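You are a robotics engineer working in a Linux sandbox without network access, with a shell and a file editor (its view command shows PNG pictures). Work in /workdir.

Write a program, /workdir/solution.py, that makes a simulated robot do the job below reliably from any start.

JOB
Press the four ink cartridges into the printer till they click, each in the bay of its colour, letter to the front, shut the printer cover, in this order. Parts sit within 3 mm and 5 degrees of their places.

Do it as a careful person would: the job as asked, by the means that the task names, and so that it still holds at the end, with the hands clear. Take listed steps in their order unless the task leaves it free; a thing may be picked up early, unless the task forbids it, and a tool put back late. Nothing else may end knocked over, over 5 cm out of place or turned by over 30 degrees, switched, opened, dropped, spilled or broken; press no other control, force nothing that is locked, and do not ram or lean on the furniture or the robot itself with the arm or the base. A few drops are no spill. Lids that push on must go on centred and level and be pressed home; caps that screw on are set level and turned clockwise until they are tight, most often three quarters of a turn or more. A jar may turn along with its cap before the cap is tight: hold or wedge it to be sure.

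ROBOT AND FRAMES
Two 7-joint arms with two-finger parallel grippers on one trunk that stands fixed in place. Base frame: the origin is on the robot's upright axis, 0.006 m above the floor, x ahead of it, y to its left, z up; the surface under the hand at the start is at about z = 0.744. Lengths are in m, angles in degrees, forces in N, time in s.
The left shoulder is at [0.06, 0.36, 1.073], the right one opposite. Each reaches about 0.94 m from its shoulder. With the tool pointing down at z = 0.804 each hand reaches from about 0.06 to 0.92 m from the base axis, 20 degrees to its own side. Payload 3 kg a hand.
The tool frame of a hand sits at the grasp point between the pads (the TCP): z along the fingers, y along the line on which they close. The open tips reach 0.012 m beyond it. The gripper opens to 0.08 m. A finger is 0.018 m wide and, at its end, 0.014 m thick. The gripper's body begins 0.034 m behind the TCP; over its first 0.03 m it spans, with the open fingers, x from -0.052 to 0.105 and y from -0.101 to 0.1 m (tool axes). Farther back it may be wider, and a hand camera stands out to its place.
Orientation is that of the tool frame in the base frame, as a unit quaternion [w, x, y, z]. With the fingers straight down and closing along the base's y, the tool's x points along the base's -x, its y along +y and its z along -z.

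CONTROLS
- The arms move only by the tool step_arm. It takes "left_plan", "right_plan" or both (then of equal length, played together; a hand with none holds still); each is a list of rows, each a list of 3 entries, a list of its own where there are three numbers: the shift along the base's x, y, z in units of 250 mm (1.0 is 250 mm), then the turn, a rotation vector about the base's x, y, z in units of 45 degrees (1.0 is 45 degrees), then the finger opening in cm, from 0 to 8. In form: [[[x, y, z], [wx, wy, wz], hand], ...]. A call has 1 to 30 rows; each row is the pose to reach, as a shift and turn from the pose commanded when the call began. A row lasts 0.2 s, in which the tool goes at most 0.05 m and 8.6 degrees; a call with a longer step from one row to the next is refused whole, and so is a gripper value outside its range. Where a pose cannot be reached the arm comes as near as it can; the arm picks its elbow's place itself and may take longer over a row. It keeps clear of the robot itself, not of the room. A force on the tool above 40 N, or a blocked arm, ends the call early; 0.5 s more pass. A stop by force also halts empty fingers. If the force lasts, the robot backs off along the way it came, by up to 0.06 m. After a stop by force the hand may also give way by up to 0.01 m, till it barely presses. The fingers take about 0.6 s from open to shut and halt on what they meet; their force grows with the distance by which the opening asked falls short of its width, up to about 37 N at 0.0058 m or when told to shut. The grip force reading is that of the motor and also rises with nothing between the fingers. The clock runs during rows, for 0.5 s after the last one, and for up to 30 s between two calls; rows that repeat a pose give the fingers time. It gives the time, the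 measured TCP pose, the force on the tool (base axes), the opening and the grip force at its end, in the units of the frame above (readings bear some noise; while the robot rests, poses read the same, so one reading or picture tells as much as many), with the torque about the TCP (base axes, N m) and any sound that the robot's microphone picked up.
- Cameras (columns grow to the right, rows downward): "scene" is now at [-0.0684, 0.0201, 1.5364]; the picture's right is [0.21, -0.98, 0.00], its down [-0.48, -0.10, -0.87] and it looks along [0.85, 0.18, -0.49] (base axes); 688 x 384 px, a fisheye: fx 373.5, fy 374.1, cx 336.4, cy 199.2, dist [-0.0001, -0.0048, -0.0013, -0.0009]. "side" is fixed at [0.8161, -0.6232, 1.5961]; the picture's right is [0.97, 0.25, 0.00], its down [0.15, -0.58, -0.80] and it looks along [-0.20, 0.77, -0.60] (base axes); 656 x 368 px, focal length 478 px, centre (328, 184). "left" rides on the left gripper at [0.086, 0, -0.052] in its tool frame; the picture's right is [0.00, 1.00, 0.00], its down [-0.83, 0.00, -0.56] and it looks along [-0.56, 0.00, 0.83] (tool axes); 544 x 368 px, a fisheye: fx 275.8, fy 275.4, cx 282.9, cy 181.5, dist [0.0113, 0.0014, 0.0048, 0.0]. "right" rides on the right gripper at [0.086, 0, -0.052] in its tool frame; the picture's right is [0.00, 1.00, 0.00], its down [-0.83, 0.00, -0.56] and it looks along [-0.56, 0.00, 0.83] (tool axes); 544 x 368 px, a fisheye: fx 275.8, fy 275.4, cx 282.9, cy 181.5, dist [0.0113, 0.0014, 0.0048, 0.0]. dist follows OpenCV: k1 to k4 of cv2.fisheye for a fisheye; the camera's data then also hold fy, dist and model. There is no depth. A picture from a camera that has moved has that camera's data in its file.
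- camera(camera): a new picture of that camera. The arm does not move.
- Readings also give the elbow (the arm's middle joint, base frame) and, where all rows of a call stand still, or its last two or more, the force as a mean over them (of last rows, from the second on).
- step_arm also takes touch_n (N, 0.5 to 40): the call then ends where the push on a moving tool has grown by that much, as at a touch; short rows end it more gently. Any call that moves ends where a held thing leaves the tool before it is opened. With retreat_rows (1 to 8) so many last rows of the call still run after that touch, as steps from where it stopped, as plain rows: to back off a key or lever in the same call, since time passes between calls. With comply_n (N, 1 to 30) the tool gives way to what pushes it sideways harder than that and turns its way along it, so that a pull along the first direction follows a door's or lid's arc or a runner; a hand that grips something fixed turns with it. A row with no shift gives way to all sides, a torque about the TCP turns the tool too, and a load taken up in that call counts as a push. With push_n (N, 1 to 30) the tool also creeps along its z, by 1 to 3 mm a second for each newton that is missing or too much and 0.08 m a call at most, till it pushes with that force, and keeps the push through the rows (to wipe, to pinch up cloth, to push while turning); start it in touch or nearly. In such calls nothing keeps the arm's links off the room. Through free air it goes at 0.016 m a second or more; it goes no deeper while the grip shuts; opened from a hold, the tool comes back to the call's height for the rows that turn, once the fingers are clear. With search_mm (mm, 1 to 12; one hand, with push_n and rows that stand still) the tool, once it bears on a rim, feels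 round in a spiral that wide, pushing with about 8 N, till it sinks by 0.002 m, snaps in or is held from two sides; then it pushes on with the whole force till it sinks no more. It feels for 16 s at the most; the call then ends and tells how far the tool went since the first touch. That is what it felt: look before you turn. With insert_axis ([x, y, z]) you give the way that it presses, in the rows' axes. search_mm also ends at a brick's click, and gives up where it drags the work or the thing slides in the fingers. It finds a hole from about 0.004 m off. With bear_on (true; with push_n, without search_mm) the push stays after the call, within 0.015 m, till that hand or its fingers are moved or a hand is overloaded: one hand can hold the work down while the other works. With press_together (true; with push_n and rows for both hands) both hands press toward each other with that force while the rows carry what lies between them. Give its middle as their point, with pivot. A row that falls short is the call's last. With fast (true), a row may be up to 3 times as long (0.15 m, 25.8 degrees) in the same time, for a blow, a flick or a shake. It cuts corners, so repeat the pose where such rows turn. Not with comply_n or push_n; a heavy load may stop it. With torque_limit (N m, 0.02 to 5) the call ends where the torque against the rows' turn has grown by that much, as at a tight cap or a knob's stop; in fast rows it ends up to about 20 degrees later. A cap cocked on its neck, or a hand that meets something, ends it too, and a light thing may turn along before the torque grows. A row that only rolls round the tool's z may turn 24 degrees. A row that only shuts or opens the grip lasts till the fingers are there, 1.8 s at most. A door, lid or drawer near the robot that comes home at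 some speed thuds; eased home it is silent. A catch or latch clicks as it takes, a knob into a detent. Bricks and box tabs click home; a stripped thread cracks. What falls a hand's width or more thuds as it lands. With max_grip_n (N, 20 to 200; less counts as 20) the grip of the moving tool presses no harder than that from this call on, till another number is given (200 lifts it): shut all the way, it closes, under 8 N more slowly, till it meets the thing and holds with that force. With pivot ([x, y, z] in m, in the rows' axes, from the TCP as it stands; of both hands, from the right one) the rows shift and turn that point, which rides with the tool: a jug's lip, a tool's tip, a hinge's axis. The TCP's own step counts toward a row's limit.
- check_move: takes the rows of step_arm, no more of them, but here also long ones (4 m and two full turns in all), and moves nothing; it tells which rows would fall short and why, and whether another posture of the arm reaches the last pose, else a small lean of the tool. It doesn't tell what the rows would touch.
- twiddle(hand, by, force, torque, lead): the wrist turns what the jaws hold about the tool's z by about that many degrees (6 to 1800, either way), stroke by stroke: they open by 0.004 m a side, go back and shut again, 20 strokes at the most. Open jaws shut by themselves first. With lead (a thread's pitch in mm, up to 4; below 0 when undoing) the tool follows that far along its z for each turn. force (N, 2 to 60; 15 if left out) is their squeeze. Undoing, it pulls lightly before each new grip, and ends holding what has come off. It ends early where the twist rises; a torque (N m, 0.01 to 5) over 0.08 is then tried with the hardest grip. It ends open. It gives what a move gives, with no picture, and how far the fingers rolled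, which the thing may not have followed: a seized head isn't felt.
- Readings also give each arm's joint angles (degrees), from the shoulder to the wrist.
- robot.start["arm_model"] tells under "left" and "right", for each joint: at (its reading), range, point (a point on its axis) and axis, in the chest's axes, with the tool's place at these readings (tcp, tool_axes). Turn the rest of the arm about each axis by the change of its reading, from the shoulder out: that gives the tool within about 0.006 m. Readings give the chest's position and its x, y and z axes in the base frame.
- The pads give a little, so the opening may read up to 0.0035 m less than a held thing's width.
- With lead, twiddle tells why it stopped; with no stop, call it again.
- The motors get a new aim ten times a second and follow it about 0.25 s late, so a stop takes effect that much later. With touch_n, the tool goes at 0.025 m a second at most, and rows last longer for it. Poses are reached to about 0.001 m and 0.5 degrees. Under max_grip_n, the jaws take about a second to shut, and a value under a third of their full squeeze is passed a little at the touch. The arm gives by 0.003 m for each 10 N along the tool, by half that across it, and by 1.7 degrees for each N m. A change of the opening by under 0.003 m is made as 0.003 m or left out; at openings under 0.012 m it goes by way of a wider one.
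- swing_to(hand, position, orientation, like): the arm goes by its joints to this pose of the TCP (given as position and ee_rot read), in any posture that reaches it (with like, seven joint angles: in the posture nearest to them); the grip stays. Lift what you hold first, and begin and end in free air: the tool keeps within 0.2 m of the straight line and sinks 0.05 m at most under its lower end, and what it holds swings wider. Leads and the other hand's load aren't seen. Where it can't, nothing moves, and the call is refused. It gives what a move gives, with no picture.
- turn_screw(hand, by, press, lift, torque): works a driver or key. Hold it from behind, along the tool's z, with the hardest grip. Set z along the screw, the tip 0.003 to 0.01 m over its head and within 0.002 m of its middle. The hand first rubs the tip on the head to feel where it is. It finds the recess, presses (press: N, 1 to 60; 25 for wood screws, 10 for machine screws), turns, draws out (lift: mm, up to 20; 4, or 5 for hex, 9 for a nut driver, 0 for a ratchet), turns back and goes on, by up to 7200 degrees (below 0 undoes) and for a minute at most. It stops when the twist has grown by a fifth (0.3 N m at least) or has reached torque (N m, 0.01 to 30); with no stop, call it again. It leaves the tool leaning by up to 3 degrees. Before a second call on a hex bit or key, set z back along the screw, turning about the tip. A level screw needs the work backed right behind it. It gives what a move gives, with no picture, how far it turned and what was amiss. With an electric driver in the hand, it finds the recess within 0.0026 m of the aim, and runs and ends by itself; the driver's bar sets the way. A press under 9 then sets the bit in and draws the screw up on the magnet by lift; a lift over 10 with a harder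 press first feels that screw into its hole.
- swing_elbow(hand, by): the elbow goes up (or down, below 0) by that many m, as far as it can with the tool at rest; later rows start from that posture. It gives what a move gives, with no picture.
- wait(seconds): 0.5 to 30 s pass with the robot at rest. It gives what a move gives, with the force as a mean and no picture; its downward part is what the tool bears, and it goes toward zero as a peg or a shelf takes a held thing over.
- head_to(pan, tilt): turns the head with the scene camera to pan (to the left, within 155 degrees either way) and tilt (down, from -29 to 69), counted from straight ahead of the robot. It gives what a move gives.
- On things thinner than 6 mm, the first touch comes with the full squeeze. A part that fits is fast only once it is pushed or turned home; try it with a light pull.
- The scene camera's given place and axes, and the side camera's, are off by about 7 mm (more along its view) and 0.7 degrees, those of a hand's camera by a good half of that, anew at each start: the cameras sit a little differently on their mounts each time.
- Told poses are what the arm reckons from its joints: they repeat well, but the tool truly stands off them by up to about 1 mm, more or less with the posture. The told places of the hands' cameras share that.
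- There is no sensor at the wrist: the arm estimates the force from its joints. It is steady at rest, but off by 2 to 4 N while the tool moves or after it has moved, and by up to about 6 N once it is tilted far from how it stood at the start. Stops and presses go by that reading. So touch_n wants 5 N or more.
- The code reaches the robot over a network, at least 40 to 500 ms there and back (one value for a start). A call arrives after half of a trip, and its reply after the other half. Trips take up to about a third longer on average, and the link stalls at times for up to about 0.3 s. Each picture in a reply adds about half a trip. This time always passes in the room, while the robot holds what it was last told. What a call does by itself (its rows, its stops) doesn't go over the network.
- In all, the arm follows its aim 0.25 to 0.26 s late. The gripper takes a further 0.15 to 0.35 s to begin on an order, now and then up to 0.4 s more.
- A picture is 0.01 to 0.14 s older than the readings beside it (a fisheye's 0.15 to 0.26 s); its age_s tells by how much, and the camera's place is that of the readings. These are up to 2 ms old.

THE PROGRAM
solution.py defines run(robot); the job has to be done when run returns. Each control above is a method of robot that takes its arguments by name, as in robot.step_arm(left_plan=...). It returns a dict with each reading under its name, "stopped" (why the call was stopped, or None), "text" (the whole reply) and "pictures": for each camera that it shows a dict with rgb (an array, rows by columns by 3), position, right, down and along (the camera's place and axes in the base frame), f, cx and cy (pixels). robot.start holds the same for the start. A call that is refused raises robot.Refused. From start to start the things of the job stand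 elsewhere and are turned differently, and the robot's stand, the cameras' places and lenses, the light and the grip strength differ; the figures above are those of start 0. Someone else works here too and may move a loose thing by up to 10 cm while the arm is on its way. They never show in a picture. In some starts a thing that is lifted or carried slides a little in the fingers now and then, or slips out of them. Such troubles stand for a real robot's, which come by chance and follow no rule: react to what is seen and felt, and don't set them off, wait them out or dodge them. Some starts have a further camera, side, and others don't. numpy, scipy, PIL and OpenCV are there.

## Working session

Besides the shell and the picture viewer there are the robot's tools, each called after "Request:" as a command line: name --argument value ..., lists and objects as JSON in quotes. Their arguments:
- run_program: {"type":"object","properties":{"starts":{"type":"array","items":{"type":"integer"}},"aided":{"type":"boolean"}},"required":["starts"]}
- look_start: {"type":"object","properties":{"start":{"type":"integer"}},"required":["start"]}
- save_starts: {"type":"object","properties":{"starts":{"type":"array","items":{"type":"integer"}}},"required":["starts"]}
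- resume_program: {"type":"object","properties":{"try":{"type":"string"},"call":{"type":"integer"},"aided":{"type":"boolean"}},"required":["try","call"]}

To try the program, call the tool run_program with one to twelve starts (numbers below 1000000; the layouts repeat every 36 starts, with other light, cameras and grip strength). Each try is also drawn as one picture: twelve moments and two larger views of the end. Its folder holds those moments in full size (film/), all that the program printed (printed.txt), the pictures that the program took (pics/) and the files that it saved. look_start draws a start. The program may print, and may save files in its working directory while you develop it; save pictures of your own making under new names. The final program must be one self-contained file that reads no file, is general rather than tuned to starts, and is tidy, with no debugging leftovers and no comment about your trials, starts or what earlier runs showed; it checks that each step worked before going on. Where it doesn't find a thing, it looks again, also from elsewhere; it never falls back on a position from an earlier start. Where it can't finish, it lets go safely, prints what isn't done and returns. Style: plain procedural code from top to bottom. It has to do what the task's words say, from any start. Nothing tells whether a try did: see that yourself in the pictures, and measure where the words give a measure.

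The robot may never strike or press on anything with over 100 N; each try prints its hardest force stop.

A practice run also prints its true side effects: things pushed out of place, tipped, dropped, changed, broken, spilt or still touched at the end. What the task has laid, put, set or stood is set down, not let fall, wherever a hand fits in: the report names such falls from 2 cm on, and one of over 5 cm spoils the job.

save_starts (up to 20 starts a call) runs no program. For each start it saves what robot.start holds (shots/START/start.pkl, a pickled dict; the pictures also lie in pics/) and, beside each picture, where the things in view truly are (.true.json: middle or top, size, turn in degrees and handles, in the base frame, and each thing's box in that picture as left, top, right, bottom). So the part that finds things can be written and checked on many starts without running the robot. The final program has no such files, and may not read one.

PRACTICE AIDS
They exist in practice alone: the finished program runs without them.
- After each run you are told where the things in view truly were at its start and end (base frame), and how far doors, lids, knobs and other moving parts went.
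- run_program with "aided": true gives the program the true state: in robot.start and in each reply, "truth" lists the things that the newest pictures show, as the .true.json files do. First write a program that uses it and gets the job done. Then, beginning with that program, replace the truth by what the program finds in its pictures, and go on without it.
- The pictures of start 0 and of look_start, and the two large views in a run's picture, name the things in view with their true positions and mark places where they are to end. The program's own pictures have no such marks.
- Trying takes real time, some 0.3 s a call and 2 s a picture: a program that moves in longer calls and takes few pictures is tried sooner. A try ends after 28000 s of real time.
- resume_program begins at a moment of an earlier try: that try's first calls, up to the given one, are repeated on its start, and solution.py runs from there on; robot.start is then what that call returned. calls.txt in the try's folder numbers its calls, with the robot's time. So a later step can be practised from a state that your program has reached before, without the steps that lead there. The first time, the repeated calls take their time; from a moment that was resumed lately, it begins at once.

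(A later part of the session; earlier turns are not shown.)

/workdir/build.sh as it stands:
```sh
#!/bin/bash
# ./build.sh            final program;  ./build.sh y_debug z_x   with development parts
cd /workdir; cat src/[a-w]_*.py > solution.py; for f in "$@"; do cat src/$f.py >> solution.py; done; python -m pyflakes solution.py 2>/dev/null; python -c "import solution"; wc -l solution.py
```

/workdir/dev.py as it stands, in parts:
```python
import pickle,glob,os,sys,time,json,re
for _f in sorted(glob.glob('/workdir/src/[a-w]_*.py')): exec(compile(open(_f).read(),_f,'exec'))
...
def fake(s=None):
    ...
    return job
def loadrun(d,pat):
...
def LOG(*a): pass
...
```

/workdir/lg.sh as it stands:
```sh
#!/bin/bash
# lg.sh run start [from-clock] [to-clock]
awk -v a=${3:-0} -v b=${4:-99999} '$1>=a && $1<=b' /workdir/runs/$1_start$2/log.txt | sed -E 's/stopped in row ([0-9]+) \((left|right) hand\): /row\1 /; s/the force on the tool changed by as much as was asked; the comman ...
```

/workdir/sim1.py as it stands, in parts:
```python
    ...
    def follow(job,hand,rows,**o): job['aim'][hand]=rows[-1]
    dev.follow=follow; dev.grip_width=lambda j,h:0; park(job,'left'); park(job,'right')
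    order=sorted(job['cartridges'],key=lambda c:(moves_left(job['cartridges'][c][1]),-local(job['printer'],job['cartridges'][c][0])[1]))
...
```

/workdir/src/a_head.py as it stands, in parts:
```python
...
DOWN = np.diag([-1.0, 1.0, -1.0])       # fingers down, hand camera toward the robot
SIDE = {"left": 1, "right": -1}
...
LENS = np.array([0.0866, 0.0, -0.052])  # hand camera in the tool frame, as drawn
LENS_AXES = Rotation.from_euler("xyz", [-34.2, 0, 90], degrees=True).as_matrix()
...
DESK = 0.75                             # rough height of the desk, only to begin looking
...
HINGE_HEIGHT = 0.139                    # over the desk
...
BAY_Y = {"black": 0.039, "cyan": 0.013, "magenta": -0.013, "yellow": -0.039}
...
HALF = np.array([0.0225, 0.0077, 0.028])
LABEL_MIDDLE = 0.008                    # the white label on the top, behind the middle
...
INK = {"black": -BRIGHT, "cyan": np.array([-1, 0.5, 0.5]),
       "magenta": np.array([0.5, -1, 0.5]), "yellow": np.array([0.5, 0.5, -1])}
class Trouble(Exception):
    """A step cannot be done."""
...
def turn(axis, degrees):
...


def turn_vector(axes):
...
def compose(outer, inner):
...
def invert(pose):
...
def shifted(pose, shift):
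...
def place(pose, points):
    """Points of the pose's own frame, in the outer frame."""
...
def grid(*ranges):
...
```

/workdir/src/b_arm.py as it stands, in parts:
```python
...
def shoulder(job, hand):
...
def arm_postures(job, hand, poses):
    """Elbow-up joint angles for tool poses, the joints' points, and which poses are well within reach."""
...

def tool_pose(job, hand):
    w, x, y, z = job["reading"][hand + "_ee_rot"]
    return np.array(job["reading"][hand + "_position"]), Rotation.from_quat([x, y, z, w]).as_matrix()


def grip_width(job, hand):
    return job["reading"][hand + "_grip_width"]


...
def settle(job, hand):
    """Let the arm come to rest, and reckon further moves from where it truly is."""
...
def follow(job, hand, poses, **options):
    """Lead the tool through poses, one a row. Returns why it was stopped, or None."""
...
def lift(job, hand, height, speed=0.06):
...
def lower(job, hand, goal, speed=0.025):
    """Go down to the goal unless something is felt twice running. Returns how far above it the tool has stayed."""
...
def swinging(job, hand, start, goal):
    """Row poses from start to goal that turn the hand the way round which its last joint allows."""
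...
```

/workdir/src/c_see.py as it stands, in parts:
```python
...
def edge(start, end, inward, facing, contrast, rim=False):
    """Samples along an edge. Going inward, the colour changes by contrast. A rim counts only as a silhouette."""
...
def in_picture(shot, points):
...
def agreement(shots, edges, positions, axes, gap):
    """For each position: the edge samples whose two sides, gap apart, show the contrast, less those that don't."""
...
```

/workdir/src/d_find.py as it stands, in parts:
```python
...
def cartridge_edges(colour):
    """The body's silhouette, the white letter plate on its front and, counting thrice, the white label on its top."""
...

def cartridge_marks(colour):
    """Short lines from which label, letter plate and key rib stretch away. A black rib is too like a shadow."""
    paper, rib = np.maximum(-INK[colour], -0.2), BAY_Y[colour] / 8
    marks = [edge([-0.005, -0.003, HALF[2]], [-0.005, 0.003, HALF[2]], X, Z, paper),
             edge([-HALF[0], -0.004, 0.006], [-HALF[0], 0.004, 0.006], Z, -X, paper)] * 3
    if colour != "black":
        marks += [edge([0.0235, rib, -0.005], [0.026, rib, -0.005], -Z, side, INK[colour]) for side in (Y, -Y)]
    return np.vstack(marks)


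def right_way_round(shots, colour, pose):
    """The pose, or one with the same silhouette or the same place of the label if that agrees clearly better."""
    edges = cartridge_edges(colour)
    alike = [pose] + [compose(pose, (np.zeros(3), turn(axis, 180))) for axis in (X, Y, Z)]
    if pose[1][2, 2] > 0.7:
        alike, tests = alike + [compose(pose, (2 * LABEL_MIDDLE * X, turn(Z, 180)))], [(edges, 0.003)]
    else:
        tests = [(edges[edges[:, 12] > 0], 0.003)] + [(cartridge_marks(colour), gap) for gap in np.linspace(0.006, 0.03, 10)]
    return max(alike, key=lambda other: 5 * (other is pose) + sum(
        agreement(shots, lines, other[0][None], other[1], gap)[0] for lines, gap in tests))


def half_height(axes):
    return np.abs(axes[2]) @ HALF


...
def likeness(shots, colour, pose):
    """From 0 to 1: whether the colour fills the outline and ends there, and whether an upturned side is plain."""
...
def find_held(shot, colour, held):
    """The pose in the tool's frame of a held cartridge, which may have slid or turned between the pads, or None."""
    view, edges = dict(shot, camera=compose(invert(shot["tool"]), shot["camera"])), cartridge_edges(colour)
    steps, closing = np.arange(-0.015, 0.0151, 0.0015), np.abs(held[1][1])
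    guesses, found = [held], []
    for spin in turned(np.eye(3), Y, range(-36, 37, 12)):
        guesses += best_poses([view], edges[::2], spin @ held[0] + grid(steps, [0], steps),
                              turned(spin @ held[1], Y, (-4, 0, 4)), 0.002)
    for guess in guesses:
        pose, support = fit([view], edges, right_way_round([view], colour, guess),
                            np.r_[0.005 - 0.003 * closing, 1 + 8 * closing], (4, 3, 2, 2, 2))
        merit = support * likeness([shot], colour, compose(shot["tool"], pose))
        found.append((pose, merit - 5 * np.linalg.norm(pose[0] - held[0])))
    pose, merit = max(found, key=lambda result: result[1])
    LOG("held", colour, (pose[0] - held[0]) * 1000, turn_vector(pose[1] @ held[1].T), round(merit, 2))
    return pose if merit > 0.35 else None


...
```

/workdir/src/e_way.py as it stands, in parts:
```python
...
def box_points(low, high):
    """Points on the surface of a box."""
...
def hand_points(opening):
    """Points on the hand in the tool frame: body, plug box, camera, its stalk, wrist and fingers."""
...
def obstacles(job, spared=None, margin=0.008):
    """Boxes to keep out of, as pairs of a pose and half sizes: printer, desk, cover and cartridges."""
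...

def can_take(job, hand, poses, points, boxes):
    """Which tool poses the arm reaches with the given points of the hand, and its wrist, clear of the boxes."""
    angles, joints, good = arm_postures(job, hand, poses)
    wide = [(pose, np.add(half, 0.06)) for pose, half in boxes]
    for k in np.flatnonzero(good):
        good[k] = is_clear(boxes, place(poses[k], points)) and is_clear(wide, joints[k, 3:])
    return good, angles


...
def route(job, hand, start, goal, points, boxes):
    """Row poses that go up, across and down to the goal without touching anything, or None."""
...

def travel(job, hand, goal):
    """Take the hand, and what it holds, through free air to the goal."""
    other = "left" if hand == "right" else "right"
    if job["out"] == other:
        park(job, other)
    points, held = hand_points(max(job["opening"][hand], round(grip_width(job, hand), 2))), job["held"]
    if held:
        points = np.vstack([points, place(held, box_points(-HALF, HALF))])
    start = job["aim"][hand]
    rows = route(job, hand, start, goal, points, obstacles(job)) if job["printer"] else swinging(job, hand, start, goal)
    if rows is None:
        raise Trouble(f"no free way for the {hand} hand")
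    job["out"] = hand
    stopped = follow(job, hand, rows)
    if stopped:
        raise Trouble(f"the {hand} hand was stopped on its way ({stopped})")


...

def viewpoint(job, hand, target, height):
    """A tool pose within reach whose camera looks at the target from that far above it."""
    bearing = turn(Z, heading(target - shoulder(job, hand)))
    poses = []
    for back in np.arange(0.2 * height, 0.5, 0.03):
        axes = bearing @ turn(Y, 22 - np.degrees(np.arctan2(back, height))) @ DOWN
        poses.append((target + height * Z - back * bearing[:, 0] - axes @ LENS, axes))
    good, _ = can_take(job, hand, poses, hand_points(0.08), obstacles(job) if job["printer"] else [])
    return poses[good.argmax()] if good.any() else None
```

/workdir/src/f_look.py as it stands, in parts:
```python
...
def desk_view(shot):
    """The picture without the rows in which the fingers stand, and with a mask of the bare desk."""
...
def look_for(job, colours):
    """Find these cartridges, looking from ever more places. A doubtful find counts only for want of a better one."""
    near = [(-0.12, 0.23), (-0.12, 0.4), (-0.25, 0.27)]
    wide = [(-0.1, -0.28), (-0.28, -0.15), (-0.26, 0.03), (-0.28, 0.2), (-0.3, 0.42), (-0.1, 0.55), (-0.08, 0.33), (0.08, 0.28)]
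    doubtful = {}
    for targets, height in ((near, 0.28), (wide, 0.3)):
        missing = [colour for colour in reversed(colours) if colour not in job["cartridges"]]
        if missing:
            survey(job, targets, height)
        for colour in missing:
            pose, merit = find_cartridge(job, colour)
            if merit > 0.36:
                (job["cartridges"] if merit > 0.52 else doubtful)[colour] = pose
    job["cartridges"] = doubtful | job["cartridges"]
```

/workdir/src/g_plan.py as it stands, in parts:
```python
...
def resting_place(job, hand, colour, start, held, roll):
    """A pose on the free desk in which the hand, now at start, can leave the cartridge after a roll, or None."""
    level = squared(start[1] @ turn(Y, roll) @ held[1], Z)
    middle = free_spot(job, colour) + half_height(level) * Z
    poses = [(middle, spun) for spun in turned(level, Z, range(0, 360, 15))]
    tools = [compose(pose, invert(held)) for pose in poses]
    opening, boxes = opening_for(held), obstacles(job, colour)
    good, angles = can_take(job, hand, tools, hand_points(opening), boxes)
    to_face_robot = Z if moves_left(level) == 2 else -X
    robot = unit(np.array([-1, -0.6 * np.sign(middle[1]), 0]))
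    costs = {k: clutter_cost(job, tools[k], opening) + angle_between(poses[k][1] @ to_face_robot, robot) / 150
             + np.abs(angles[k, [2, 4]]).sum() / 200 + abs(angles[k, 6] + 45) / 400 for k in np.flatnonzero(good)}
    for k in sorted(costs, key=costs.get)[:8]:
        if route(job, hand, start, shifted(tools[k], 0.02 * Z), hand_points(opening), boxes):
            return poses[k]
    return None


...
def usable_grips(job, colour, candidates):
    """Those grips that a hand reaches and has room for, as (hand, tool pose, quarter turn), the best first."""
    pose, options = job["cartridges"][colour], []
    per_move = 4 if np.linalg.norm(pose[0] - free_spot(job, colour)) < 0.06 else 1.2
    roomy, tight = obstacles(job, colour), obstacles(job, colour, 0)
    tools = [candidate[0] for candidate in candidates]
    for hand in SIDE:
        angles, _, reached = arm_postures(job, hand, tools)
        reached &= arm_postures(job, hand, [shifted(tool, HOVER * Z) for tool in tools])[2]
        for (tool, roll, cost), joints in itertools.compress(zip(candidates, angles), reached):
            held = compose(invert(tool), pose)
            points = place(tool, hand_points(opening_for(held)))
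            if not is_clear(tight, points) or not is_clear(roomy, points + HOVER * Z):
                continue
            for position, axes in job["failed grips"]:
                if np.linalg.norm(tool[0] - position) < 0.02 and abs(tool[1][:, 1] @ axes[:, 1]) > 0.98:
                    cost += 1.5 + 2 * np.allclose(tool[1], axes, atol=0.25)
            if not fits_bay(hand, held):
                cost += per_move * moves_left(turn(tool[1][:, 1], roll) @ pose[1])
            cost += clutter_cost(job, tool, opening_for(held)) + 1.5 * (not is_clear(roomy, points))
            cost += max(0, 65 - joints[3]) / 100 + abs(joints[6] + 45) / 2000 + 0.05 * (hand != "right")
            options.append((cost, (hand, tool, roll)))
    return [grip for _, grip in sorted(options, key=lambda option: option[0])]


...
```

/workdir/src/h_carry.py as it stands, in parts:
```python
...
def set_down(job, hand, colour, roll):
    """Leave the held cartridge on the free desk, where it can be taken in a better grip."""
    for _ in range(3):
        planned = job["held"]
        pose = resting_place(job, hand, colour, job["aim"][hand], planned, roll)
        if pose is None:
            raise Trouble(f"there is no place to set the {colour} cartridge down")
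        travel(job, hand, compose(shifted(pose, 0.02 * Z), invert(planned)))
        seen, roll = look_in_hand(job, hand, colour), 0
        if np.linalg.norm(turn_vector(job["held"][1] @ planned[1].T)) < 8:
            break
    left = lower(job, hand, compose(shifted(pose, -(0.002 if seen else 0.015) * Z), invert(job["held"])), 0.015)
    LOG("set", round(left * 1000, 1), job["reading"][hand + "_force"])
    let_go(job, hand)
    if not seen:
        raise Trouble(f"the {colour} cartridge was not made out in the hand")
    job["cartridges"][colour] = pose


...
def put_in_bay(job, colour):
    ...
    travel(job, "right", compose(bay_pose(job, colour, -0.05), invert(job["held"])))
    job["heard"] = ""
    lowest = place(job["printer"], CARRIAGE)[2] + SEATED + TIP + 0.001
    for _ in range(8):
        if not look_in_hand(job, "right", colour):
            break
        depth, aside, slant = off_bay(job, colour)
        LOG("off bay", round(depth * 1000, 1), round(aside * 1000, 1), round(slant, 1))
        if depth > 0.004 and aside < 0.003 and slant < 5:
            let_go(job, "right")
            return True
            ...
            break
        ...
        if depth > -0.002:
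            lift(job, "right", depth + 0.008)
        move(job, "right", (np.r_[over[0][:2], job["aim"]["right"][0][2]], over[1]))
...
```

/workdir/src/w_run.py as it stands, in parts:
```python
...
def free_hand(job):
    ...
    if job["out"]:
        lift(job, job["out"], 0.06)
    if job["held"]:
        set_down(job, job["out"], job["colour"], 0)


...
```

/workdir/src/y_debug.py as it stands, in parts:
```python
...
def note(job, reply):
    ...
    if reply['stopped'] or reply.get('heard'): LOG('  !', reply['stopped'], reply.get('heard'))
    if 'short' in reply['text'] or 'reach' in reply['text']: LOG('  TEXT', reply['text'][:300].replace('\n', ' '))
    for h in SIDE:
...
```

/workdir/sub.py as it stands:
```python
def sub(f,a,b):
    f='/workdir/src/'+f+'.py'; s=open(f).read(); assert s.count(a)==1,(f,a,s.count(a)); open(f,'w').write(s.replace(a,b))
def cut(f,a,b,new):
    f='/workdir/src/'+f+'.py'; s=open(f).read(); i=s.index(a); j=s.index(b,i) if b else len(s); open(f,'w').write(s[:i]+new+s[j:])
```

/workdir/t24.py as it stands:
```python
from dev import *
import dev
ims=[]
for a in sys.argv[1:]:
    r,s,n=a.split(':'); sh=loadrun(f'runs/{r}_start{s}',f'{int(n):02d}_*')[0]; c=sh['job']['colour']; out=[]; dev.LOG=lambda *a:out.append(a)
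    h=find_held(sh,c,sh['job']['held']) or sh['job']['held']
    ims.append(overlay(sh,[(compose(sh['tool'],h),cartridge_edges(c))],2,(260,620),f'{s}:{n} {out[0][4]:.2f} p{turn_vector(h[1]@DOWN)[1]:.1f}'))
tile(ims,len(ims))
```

View /workdir/v/a.png

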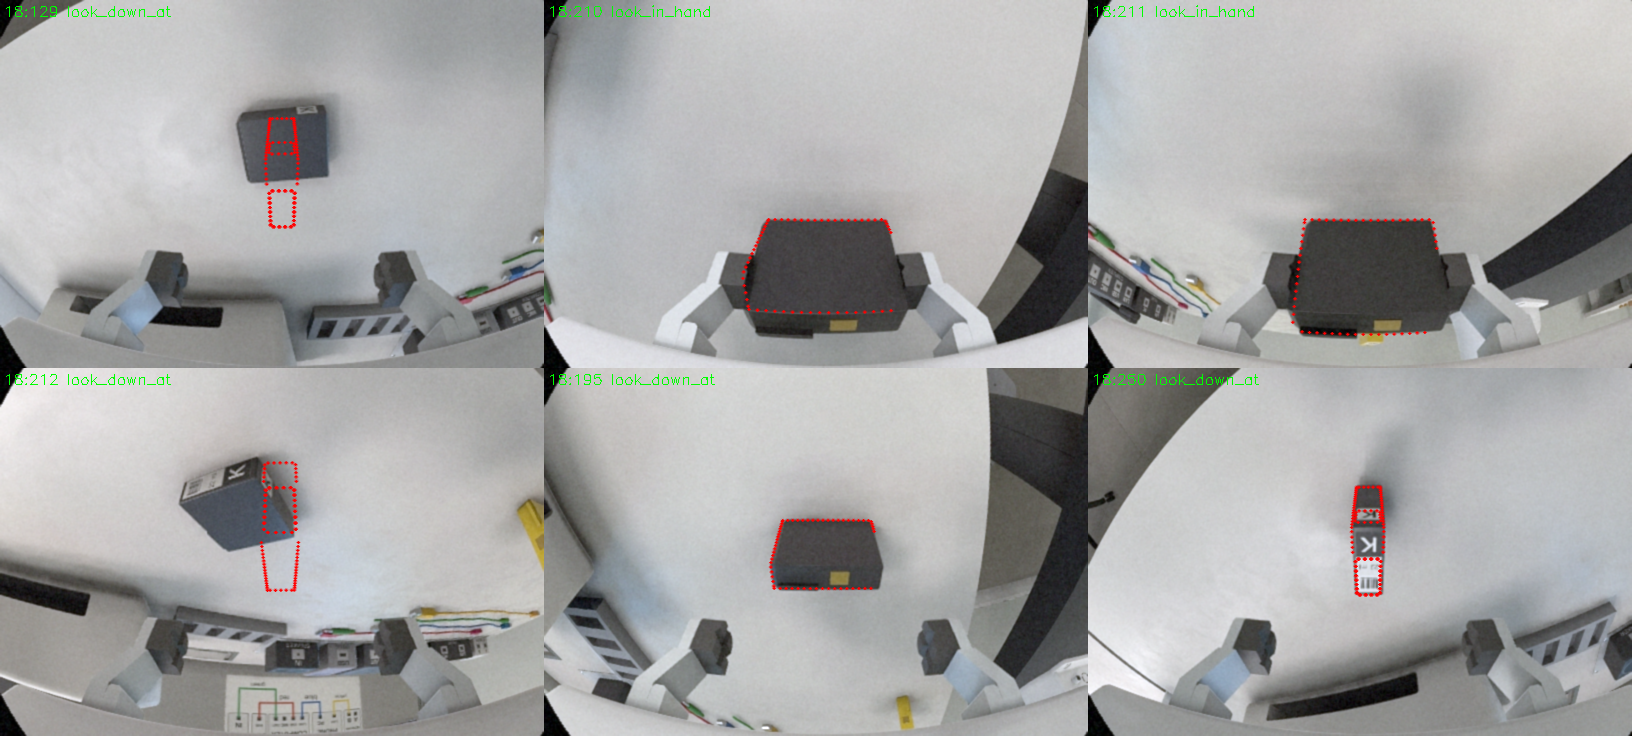

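```bash
cd /workdir && ./lg.sh 015 18 1130 1177 | grep -v "found" | sed 's/ tool up/ tu/; s/closing/cl/' | cut -c1-125 | tail -9; python - <<'E'
from sub import *
cut('d_find','def cartridge_marks','def half_height','''def cartridge_marks(colour):
    """Short lines from which label, letter plate, chip and key rib stretch away, as far as they show on this colour."""
    paper, rib = np.maximum(-INK[colour], -0.2), BAY_Y[colour] / 8
    marks = [edge([-0.005, -0.003, HALF[2]], [-0.005, 0.003, HALF[2]], X, Z, paper),
             edge([-HALF[0], -0.004, 0.006], [-HALF[0], 0.004, 0.006], Z, -X, paper)] * 3
    if colour != "yellow":
        marks.append(edge([HALF[0], -0.003, -0.002], [HALF[0], 0.003, -0.002], Z, X, paper))
    if colour != "black":
        marks += [edge([0.0235, rib, -0.005], [0.026, rib, -0.005], -Z, side, INK[colour]) for side in (Y, -Y)]
    return np.vstack(marks)


def right_way_round(shots, colour, pose):
    """The pose, or one with the same silhouette or the same place of the label if that agrees clearly better."""
    alike = [pose] + [compose(pose, (np.zeros(3), turn(axis, 180))) for axis in (X, Y, Z)]
    edges, gaps = cartridge_marks(colour), np.linspace(0.006, 0.03, 10)
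    if pose[1][2, 2] > 0.7:
        alike.append(compose(pose, (2 * LABEL_MIDDLE * X, turn(Z, 180))))
        edges, gaps = cartridge_edges(colour), [0.003]
    return max(alike, key=lambda other: 5 * (other is pose) + sum(
        agreement(shots, edges, other[0][None], other[1], gap)[0] for gap in gaps))


''')
sub('d_find','''        merit = support * likeness([shot], colour, compose(shot["tool"], pose))
        found.append((pose, merit - 5 * np.linalg.norm(pose[0] - held[0])))
    pose, merit = max(found, key=lambda result: result[1])
''','''        merit = support * likeness([shot], colour, compose(shot["tool"], pose))
        change = 10 * np.linalg.norm(pose[0] - held[0]) + np.linalg.norm(turn_vector(pose[1] @ held[1].T)) / 70
        found.append((pose, merit, merit - min(change, 0.18)))
    pose, merit, _ = max(found, key=lambda result: result[2])
''')
sub('h_carry','''        if np.linalg.norm(turn_vector(job["held"][1] @ planned[1].T)) < 8:
            break
    left = lower(job, hand, compose(shifted(pose, -(0.002 if seen else 0.015) * Z), invert(job["held"])), 0.015)
''','''        if np.linalg.norm(turn_vector(job["held"][1] @ planned[1].T)) < 8:
            break
    else:
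        seen, job["held"] = False, planned
    left = lower(job, hand, compose(shifted(pose, -(0.002 if seen else 0.015) * Z), invert(job["held"])), 0.015)
''')
sub('h_carry','aside < 0.003 and slant < 5','aside < 0.007 and slant < 7')
sub('h_carry','depth + 0.008','depth + 0.014')
sub('g_plan','''    tools = [compose(pose, invert(held)) for pose in poses]
''','''    tools = [compose(shifted(pose, 0.004 * Z), invert(held)) for pose in poses]
''')
sub('g_plan','shifted(tools[k], 0.02 * Z)','shifted(tools[k], 0.016 * Z)')
sub('g_plan','''            cost += max(0, 65 - joints[3]) / 100 + abs(joints[6] + 45) / 2000 + 0.05 * (hand != "right")
''','''            cost += awkwardness(joints) + 0.05 * (hand != "right")
''')
sub('g_plan','''             + np.abs(angles[k, [2, 4]]).sum() / 200 + abs(angles[k, 6] + 45) / 400 for k in np.flatnonzero(good)}
''','''             + awkwardness(angles[k]) + abs(angles[k, 4]) / 150 + abs(angles[k, 6] + 45) / 400 for k in np.flatnonzero(good)}
''')
sub('b_arm','def tool_pose','''def awkwardness(angles):
    """A cost for a posture with a nearly stretched elbow, or a wrist that is nearly straight or rolled far."""
    return (max(0, 65 - angles[3]) / 100 + min(2.5, max(0, abs(angles[4]) - 50) / 12 + max(0, 14 - angles[5]) / 3)
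            + abs(angles[6] + 45) / 2000)


def tool_pose''')
cut('e_way','def travel','def viewpoint','''def go(job, hand, goal):
    """Take the hand, and what it holds, through free air to the goal, and bring the elbow up if it has drifted."""
    points, held = hand_points(max(job["opening"][hand], round(grip_width(job, hand), 2))), job["held"]
    if held:
        points = np.vstack([points, place(held, box_points(-HALF, HALF))])
    start = job["aim"][hand]
    rows = route(job, hand, start, goal, points, obstacles(job)) if job["printer"] else swinging(job, hand, start, goal)
    if rows is None:
        raise Trouble(f"no free way for the {hand} hand")
    job["out"] = hand
    stopped = follow(job, hand, rows)
    if abs(np.prod(np.sin(np.radians(joint_angles(job, hand)[1:3])))) > 0.25:
        note(job, job["robot"].swing_elbow(hand=hand, by=0.3))
        LOG("ELBOW", joint_angles(job, hand).round(), (tool_pose(job, hand)[0] - goal[0]) * 1000)
    if stopped:
        raise Trouble(f"the {hand} hand was stopped on its way ({stopped})")


def park(job, hand):
    """Take the empty hand out of the way, and unwind the arm there."""
    pose = parking_pose(job, hand)
    if abs(joint_angles(job, hand)[0]) < 150:
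        go(job, hand, pose)
    else:
        lift(job, hand, pose[0][2] - job["aim"][hand][0][2], 0.15)
    angles = arm_postures(job, hand, [pose])[0][0]
    if np.abs(joint_angles(job, hand) - angles).max() > 25:
        x, y, z, w = Rotation.from_matrix(pose[1]).as_quat().tolist()
        LOG("UNWIND", joint_angles(job, hand).round())
        job["robot"].swing_to(hand=hand, position=pose[0].tolist(), orientation=[w, x, y, z], like=angles.tolist())
        settle(job, hand)
        LOG("UNWOUND", joint_angles(job, hand).round())
    job["out"] = None


def travel(job, hand, goal):
    """Go to the goal, after parking the other hand, or this one if its shoulder has wound round."""
    if job["out"] and (job["out"] != hand or (abs(joint_angles(job, hand)[2]) > 90 and not job["held"])):
        park(job, job["out"])
    go(job, hand, goal)


''')
sub('b_arm','def grip_width','''def joint_angles(job, hand):
    return np.array(job["reading"][hand + "_joint angles"])


def grip_width''')
sub('e_way','''def can_take(job, hand, poses, points, boxes):
    """Which tool poses the arm reaches with the given points of the hand, and its wrist, clear of the boxes."""
    angles, joints, good = arm_postures(job, hand, poses)
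''','''def parking_pose(job, hand):
    return shoulder(job, hand) + [0.57, 0.13 * SIDE[hand], 0.09], turn(Z, -90 * SIDE[hand]) @ DOWN


def can_take(job, hand, poses, points, boxes):
    """Which tool poses the arm reaches with these points of the hand, and its wrist, clear of boxes and other hand."""
    angles, joints, good = arm_postures(job, hand, poses)
    boxes = boxes + [(shifted(parking_pose(job, other), 0.19 * Z), [0.08, 0.12, 0.21]) for other in SIDE if other != hand]
''')
sub('w_run','''        lift(job, job["out"], 0.06)
''','''        lift(job, job["out"], np.clip(DESK + 0.21 - job["aim"][job["out"]][0][2], 0, 0.06))
''')
sub('y_debug',"reply['text'][:300]","re.findall('[^\\\\n]*(?:short|reach)[^\\\\n]*', reply['text'])[0]")
sub('y_debug',"import pickle,","import re, pickle,")
E
cat > t25.py <<'E'
from dev import *
import dev
ref=loadrun('runs/015_start18','05_*')[0]
def cover(s,targets,height):
    job=fake(s); job['cartridges']={}; n=0
    spots=grid(np.arange(0.2,-0.48,-0.03),np.arange(0.75,-0.38,-0.03),[-0.139]); miss=[]
    for x,y in targets:
        hand='left' if y>0.1 else 'right'; pose=viewpoint(job,hand,place(job['printer'],[x,y,-HINGE_HEIGHT]),height)
        if not pose: miss.append((x,y)); continue
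        sh=desk_view(dict(ref,tool=pose,camera=compose(pose,(LENS,LENS_AXES))))
        n=n+np.all([in_picture(sh,place(job['printer'],spots+d)) for d in grid((-.025,.025),(-.025,.025),(0,.04))],0)
    n=np.minimum(n,9).astype(str); n[(spots[:,0]>-.16)&(spots[:,0]<.1)&(abs(spots[:,1])<.18)]='#'; n[n=='0']='.'
    return [''.join(r) for r in n.reshape(23,-1)]+[str(miss)[:38].ljust(38)]
T=eval(sys.argv[1]); h=float(sys.argv[2])
for r in zip(*[cover(s,T,h) for s in (18,5,10)]): print(*r,sep='   ')
E
python t25.py "[(-0.05,-0.28),(-0.36,-0.22),(-0.36,0.0),(-0.38,0.2),(-0.38,0.42),(-0.36,0.6),(-0.12,0.55),(-0.16,0.32),(0.08,0.3)]" 0.32
```

```text
1155 #127 held black [-4.6 -0.2 -9.1] [ 0.1 -20.7 0.1] 0.87
1159 #127 POSTURE left [-80. -83. 114. 80. 21. 101. -58.]
1160 #128 held black [4.4 0.1 8.6] [ 0.3 19.8 -0.1] 0.76
1162 #128 POSTURE left [-76. -76. 114. 94. 33. 84. -61.]
1162 #128 set 0.2 [0.5, 3.7, -0.3]
1165 #128 grip black right 0 True [-340. 200. -111.] up [0. 0. 1.] cl [ 0. 1. -0.] tu [ 0. 0. -1.]
1176 #128 POSTURE right [-98. -21. 141. 131. 23. 34. 25.]
1177 #129 hover black [-8.3 13.8 0. ] [ -11.1 -179.7 -0. ] 0.09
1177 #129 TROUBLE the black cartridge is no longer where it was seen
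....11111111111111111.11..............   .....11112111111111......1111.........   .111111111111111111111111111111111111.
....1111111111111111111211............   .....1112211111111111....11111........   ..1111111111111111111111111111111111..
....1221111111111111111222221.........   .....111222111111111111..1111111......   ..111111111111111111111111111111111...
.....222111111111111111222222222......   1....1112222111111111111.11111111.....   ...1111111111111111221111111111111....
.....22222111111111############22222..   111....122222111111############1111...   ....111111111111222############1......
.....22222211111111############2222222   11111..111222211111############111111.   ....111111111222222############1121111
111..11112221111111############2222211   1111111121112211112############1111111   ..11111111222222222############1221111
1111122222222333222############2221111   1111112221111221122############2111111   ...1133332222222222############2221111
1111122222222234222############2111111   1111122333211112222############2221111   1112233333222233232############2222111
1112122222222333322############1111111   1111113333222112322############2222221   1112222222222223332############2222111
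1112322222222333322############1111111   2111112333322233232############2222222   1111222223222233332############2222111
1112333222223333332############1111122   2211122223322333334############1111111   1111222223333333332############2222111
1122223322233333333############...1122   1121222222343444333############....111   1111222223444333332############11111..
1122222221233333333211232211...1111111   11121222222233444443422121111111.....1   111122223444444333221111123211111111..
..111111232233333332222222222221111111   111222122222334444444431111111111.....   11112232233333333211112223311111111221
11222222223333444443212233333332221111   1111222112222244444432232222111111....   21112222233333344432222233211112222221
11222222222232244444323333333322222222   11111222112222344443333332222222222211   21222222233333333323322333222222222111
12222222222334433444333333332222222222   11111122221122344433332223222222222221   22222222333333333322335443222222211111
12222222222233444343334333322222222222   11111112222112234333333222232222222222   22222222333333333323444454222221111111
11112222222223344443334332222222222222   11111111222221243333333222223222222222   22222222333333333323444433333211111111
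11111122222222334433434422222222222222   ..111111222222233333333222222122222222   12222222223322222233344433333222111111
11111111222222234433344221112222222222   ....1111122222234233333321111112222222   12222222111111222333334433322222222111
111.1.11112222233333333331.......11111   .....1111122222233322211..111111222222   1222221111111112233333343322222221....
[]                                       []                                       []                                    
```

```bash
cd /workdir && python - <<'E'
from sub import *
cut('f_look','    wide = [','    doubtful','''    wide = [(-0.05, -0.28), (-0.36, -0.22), (-0.34, 0.0), (-0.38, 0.2), (-0.38, 0.42), (-0.36, 0.6),
            (-0.12, 0.55), (-0.16, 0.32), (0.08, 0.3)]
''')
sub('f_look','(wide, 0.3)','(wide, 0.32)')
E
sed -i 's/,2,(260,620)/,2,(440,400)/; s/tile(ims,len(ims))/tile(ims,4)/' t24.py; python t24.py 015:18:127 015:18:128 015:18:72 015:18:209 015:18:210 015:16:21 015:18:249 014:5:33;  ./lg.sh 015 18 1120 1155 | grep "grip\|shut\|held" | cut -c1-130
```

```text
1122 #124 grip black left 90.0 False [-340. 200. -131.3] up [ 0. -1. 0.] closing [ 1. 0. -0.] tool up [-0.4 -0. -0.9]
1143 #125 shut 0.5 0.0454 32.4 [-1.2, -0.7, 1.8]
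1151 #126 held black [ 3.7 -0.2 10.8] [ 0.1 21.5 -0. ] 0.69
1155 #127 held black [-4.6 -0.2 -9.1] [ 0.1 -20.7 0.1] 0.87
```

View /workdir/v/a.png

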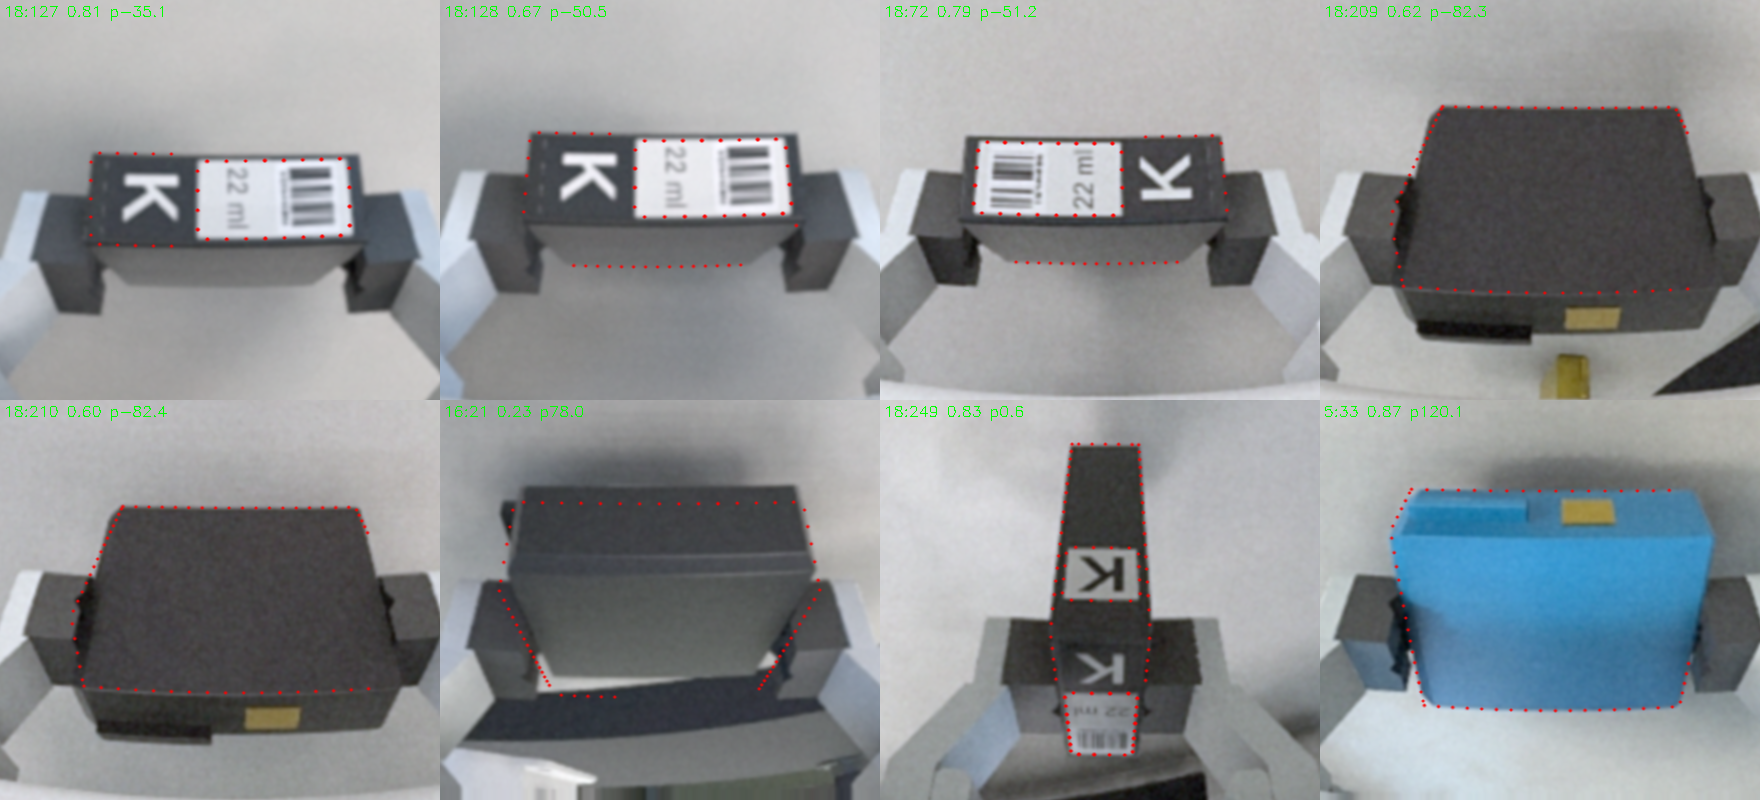

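```bash
cd /workdir && python - <<'E'
from sub import *
sub('d_find','merit - min(change, 0.18)','merit - min(change, 0.18 if closing[1] > 0.7 else 0.5)')
E
./build.sh y_debug
sed -i 's/dev.follow=follow;/dev.follow=follow; dev.joint_angles=lambda j,h:arm_postures(j,h,[j["aim"][h]])[0][0]*[1,1,0,1,1,1,1];/' sim1.py; (OMP_NUM_THREADS=1 python sim1.py 0 5 13 9 16 18 8 & OMP_NUM_THREADS=1 python sim1.py 7 10 21 14 34 22 27; wait)
```

```text
1188 solution.py
0 | y Ry-6 | b Ry+0 | m Lx+0d Ry+0 | c Lx-12d Ry+0 3
7 | b Ry+0 | m Lx+0d Ry+0 | c Lx-18d(0.2) Ry+0 | y Lz-12d(0.4) Lx+48rd(1.5) Ry+0 5
5 | b Ry+0 | m Lx+0d Ry+0 | c Lx-18d(0.2) Ry+0 | y Rx-30rd(0.7) Ry+0 5
10 | y Lx+6d Ry+0 | b Lx+6d Ry+0 | m Lx+0d Ry+0 | c Lx+24(0.1) Ry+0 5
13 | y Ry-12 | m Lx+0d Ry+0 | c Lx-30(0.5) Ry+0 | b Rx-30rd(0.1) Ry+0 5
9 | y Ry+0 | m Lx+0d Ry+0 | c Lx-18d(0.2) Ry+0 | b Rx-24rd(0.4) Ry+0 5
21 | y Ry+0 | b Ry+0 | c Lx+0d Ry+0 | m Ly-48d Ry+0 9
16 | y Ry+0 | m Ry+0 | c Ry+12 | b Lx-12d(0.4) Rx+0d Rx+0d Rx+0d Rx+0d 5
14 | b Ry+12 | m Lx+0d Ry+0 | c Lx-12d(0.1) Ry+0 | y Rz-6d Rx-24rd(0.4) Ry+0 5
34 | b Ry+0 | m Lx+0d Ry+0 | c Lx-6d Ry+0 | y Lx+0d(0.2) Rx+48rd(2.1) Ry+0 6
18 | y Lx+0d Ry+0 | m Lx+0d Ry+0 | c Lx-18d(0.3) Ry+0 | b Rx+0d(0.1) Lx-24rd(0.4) Ry+0 7
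8 | y Lx+0d Ry+0 | b Lx+0d Ry+0 | m Lx+0d Ry+0 | c Lx-12d Ry+0 4
22 | y Ly+0d Ry+0 | b Lx+0d Ry+0 | m Ry-12 | c Ry+12 4
27 | b Lx+0d Ry+0 | y Ry+0 | m Ry+0 | c Ry+0d Ry+0 4
```

Request:
run_program --starts '[5,34,18,16,27,8]'

```text
start 5: the program ran to its end; ended at 500 s after 254 calls; force stops 0; side effects: none; picture: runs/016_start5/film.png
truly, at the start (base frame, m): ink cartridge middle [0.589, -0.066, 0.791], turned 98.0 degrees; ink cartridge middle [0.599, -0.137, 0.791], turned 98.0 degrees; ink cartridge middle [0.597, -0.101, 0.791], turned -82.0 degrees; ink cartridge middle [0.575, 0.022, 0.766], turned 162.0 degrees; printer cover middle [0.775, -0.345, 0.973], turned to 106.1 degrees (shut 0.0, open 125.0)
truly, at the end (base frame, m): ink cartridge middle [0.686, -0.366, 0.859], turned -84.0 degrees; ink cartridge middle [0.688, -0.392, 0.858], turned -84.0 degrees; ink cartridge middle [0.691, -0.418, 0.858], turned -83.0 degrees; ink cartridge middle [0.694, -0.444, 0.858], turned -84.0 degrees; printer cover middle [0.678, -0.355, 0.896], turned to -0.0 degrees (shut 0.0, open 125.0); inkjet printer middle [0.725, -0.35, 0.826], turned -84.0 degrees
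truly, parts that move: printer cover turns from 0 (shut) to 125 (open) degrees: 106.1 at the start, -0 to 106.4 on the way, -0 at the end; end desk cable flap turns from 0 (shut) to 95 (open) degrees: 17.7 at the start, 17.7 to 17.7 on the way, 17.7 at the end
Done.

start 34: the program ran to its end; ended at 1941 s after 934 calls; force stops 0; side effects: none; picture: runs/016_start34/film.png
truly, at the start (base frame, m): ink cartridge middle [0.666, 0.041, 0.775], turned 130.0 degrees; ink cartridge middle [0.713, -0.014, 0.775], turned 130.0 degrees; ink cartridge middle [0.692, 0.015, 0.775], turned -50.0 degrees; ink cartridge middle [0.601, 0.114, 0.75], turned 124.0 degrees; printer cover middle [0.885, -0.232, 0.95], turned to 120.0 degrees (shut 0.0, open 125.0)
truly, at the end (base frame, m): ink cartridge middle [0.781, -0.267, 0.843], turned -78.0 degrees; ink cartridge middle [0.787, -0.292, 0.843], turned -77.0 degrees; ink cartridge middle [0.674, 0.036, 0.768], turned 132.0 degrees; ink cartridge middle [0.798, -0.343, 0.843], turned -78.0 degrees; printer cover middle [0.886, -0.232, 0.95], turned to 120.6 degrees (shut 0.0, open 125.0)
truly, parts that move: printer cover turns from 0 (shut) to 125 (open) degrees: 120 at the start, 120 to 120.6 on the way, 120.6 at the end; end desk cable flap turns from 0 (shut) to 95 (open) degrees: -0 at the start, -0 to -0 on the way, -0 at the end
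Not done: the magenta cartridge is not in its bay.
Not done: the cover is not shut.

start 18: the program ran to its end; ended at 496 s after 248 calls; force stops 0; side effects: none; picture: runs/016_start18/film.png
truly, at the start (base frame, m): ink cartridge middle [0.544, 0.205, 0.759], turned 130.0 degrees; ink cartridge middle [0.698, 0.056, 0.784], turned 88.0 degrees; ink cartridge middle [0.703, 0.092, 0.784], turned -92.0 degrees; ink cartridge middle [0.705, 0.164, 0.784], turned -92.0 degrees; printer cover middle [0.841, -0.157, 0.964], turned to 110.9 degrees (shut 0.0, open 125.0)
truly, at the end (base frame, m): ink cartridge middle [0.746, -0.182, 0.851], turned -83.0 degrees; ink cartridge middle [0.749, -0.207, 0.851], turned -83.0 degrees; ink cartridge middle [0.752, -0.233, 0.851], turned -83.0 degrees; ink cartridge middle [0.756, -0.259, 0.851], turned -82.0 degrees; printer cover middle [0.738, -0.171, 0.889], turned to -0.0 degrees (shut 0.0, open 125.0); blue plug middle [0.635, 0.338, 0.758], turned -173.0 degrees; yellow plug middle [0.558, 0.343, 0.758], turned -173.0 degrees
truly, parts that move: printer cover turns from 0 (shut) to 125 (open) degrees: 110.9 at the start, -0 to 111.4 on the way, -0 at the end; end desk cable flap turns from 0 (shut) to 95 (open) degrees: -0 at the start, -0 to -0 on the way, -0 at the end
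Done.

start 16: the program ran to its end; ended at 461 s after 229 calls; force stops 0; side effects: none; picture: runs/016_start16/film.png
truly, at the start (base frame, m): ink cartridge middle [0.791, 0.019, 0.759], turned 164.0 degrees; ink cartridge middle [0.564, -0.011, 0.784], turned 60.0 degrees; ink cartridge middle [0.584, 0.019, 0.784], turned -120.0 degrees; ink cartridge middle [0.62, 0.081, 0.784], turned -120.0 degrees; printer cover middle [0.799, -0.276, 0.962], turned to 115.9 degrees (shut 0.0, open 125.0)
truly, at the end (base frame, m): ink cartridge middle [0.695, -0.279, 0.851], turned -95.0 degrees; ink cartridge middle [0.693, -0.305, 0.851], turned -95.0 degrees; ink cartridge middle [0.691, -0.331, 0.851], turned -95.0 degrees; ink cartridge middle [0.688, -0.357, 0.851], turned -95.0 degrees; printer cover middle [0.69, -0.267, 0.889], turned to -0.0 degrees (shut 0.0, open 125.0); inkjet printer middle [0.737, -0.271, 0.819], turned -95.0 degrees
truly, parts that move: printer cover turns from 0 (shut) to 125 (open) degrees: 115.9 at the start, -0 to 116.4 on the way, -0 at the end; end desk cable flap turns from 0 (shut) to 95 (open) degrees: 15.3 at the start, 15.3 to 15.3 on the way, 15.3 at the end
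Done.

start 27: the program ran to its end; ended at 368 s after 171 calls; force stops 0; side effects: none; picture: runs/016_start27/film.png
truly, at the start (base frame, m): ink cartridge middle [0.775, 0.106, 0.778], turned -85.0 degrees; ink cartridge middle [0.585, -0.026, 0.783], turned 73.0 degrees; ink cartridge middle [0.599, 0.007, 0.783], turned -107.0 degrees; ink cartridge middle [0.62, 0.076, 0.783], turned -107.0 degrees; printer cover middle [0.785, -0.267, 0.965], turned to 105.7 degrees (shut 0.0, open 125.0)
truly, at the end (base frame, m): ink cartridge middle [0.694, -0.26, 0.85], turned -102.0 degrees; ink cartridge middle [0.689, -0.285, 0.85], turned -102.0 degrees; ink cartridge middle [0.683, -0.311, 0.851], turned -102.0 degrees; ink cartridge middle [0.678, -0.336, 0.85], turned -102.0 degrees; printer cover middle [0.69, -0.247, 0.887], turned to -0.0 degrees (shut 0.0, open 125.0); inkjet printer middle [0.737, -0.257, 0.817], turned -102.0 degrees
truly, parts that move: printer cover turns from 0 (shut) to 125 (open) degrees: 105.7 at the start, -0 to 106 on the way, -0 at the end; end desk cable flap turns from 0 (shut) to 95 (open) degrees: -0 at the start, -0 to -0 on the way, -0 at the end
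Done.

start 8: the program ran to its end; ended at 461 s after 235 calls; force stops 0; side effects: none; picture: runs/016_start8/film.png
truly, at the start (base frame, m): ink cartridge middle [0.775, 0.127, 0.793], turned 88.0 degrees; ink cartridge middle [0.772, 0.055, 0.793], turned 88.0 degrees; ink cartridge middle [0.776, 0.091, 0.793], turned -92.0 degrees; ink cartridge middle [0.779, 0.163, 0.793], turned -92.0 degrees; printer cover middle [0.84, -0.19, 0.97], turned to 115.4 degrees (shut 0.0, open 125.0)
truly, at the end (base frame, m): ink cartridge middle [0.736, -0.187, 0.86], turned -98.0 degrees; ink cartridge middle [0.732, -0.212, 0.86], turned -98.0 degrees; ink cartridge middle [0.728, -0.238, 0.86], turned -99.0 degrees; ink cartridge middle [0.724, -0.264, 0.86], turned -99.0 degrees; printer cover middle [0.732, -0.174, 0.897], turned to -0.0 degrees (shut 0.0, open 125.0); yellow plug middle [0.702, 0.369, 0.766], turned 171.0 degrees; blue plug middle [0.774, 0.343, 0.766], turned 171.0 degrees
truly, parts that move: printer cover turns from 0 (shut) to 125 (open) degrees: 115.4 at the start, -0 to 115.9 on the way, -0 at the end; end desk cable flap turns from 0 (shut) to 95 (open) degrees: 18.5 at the start, 18.5 to 18.5 on the way, 18.5 at the end
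Done.
```

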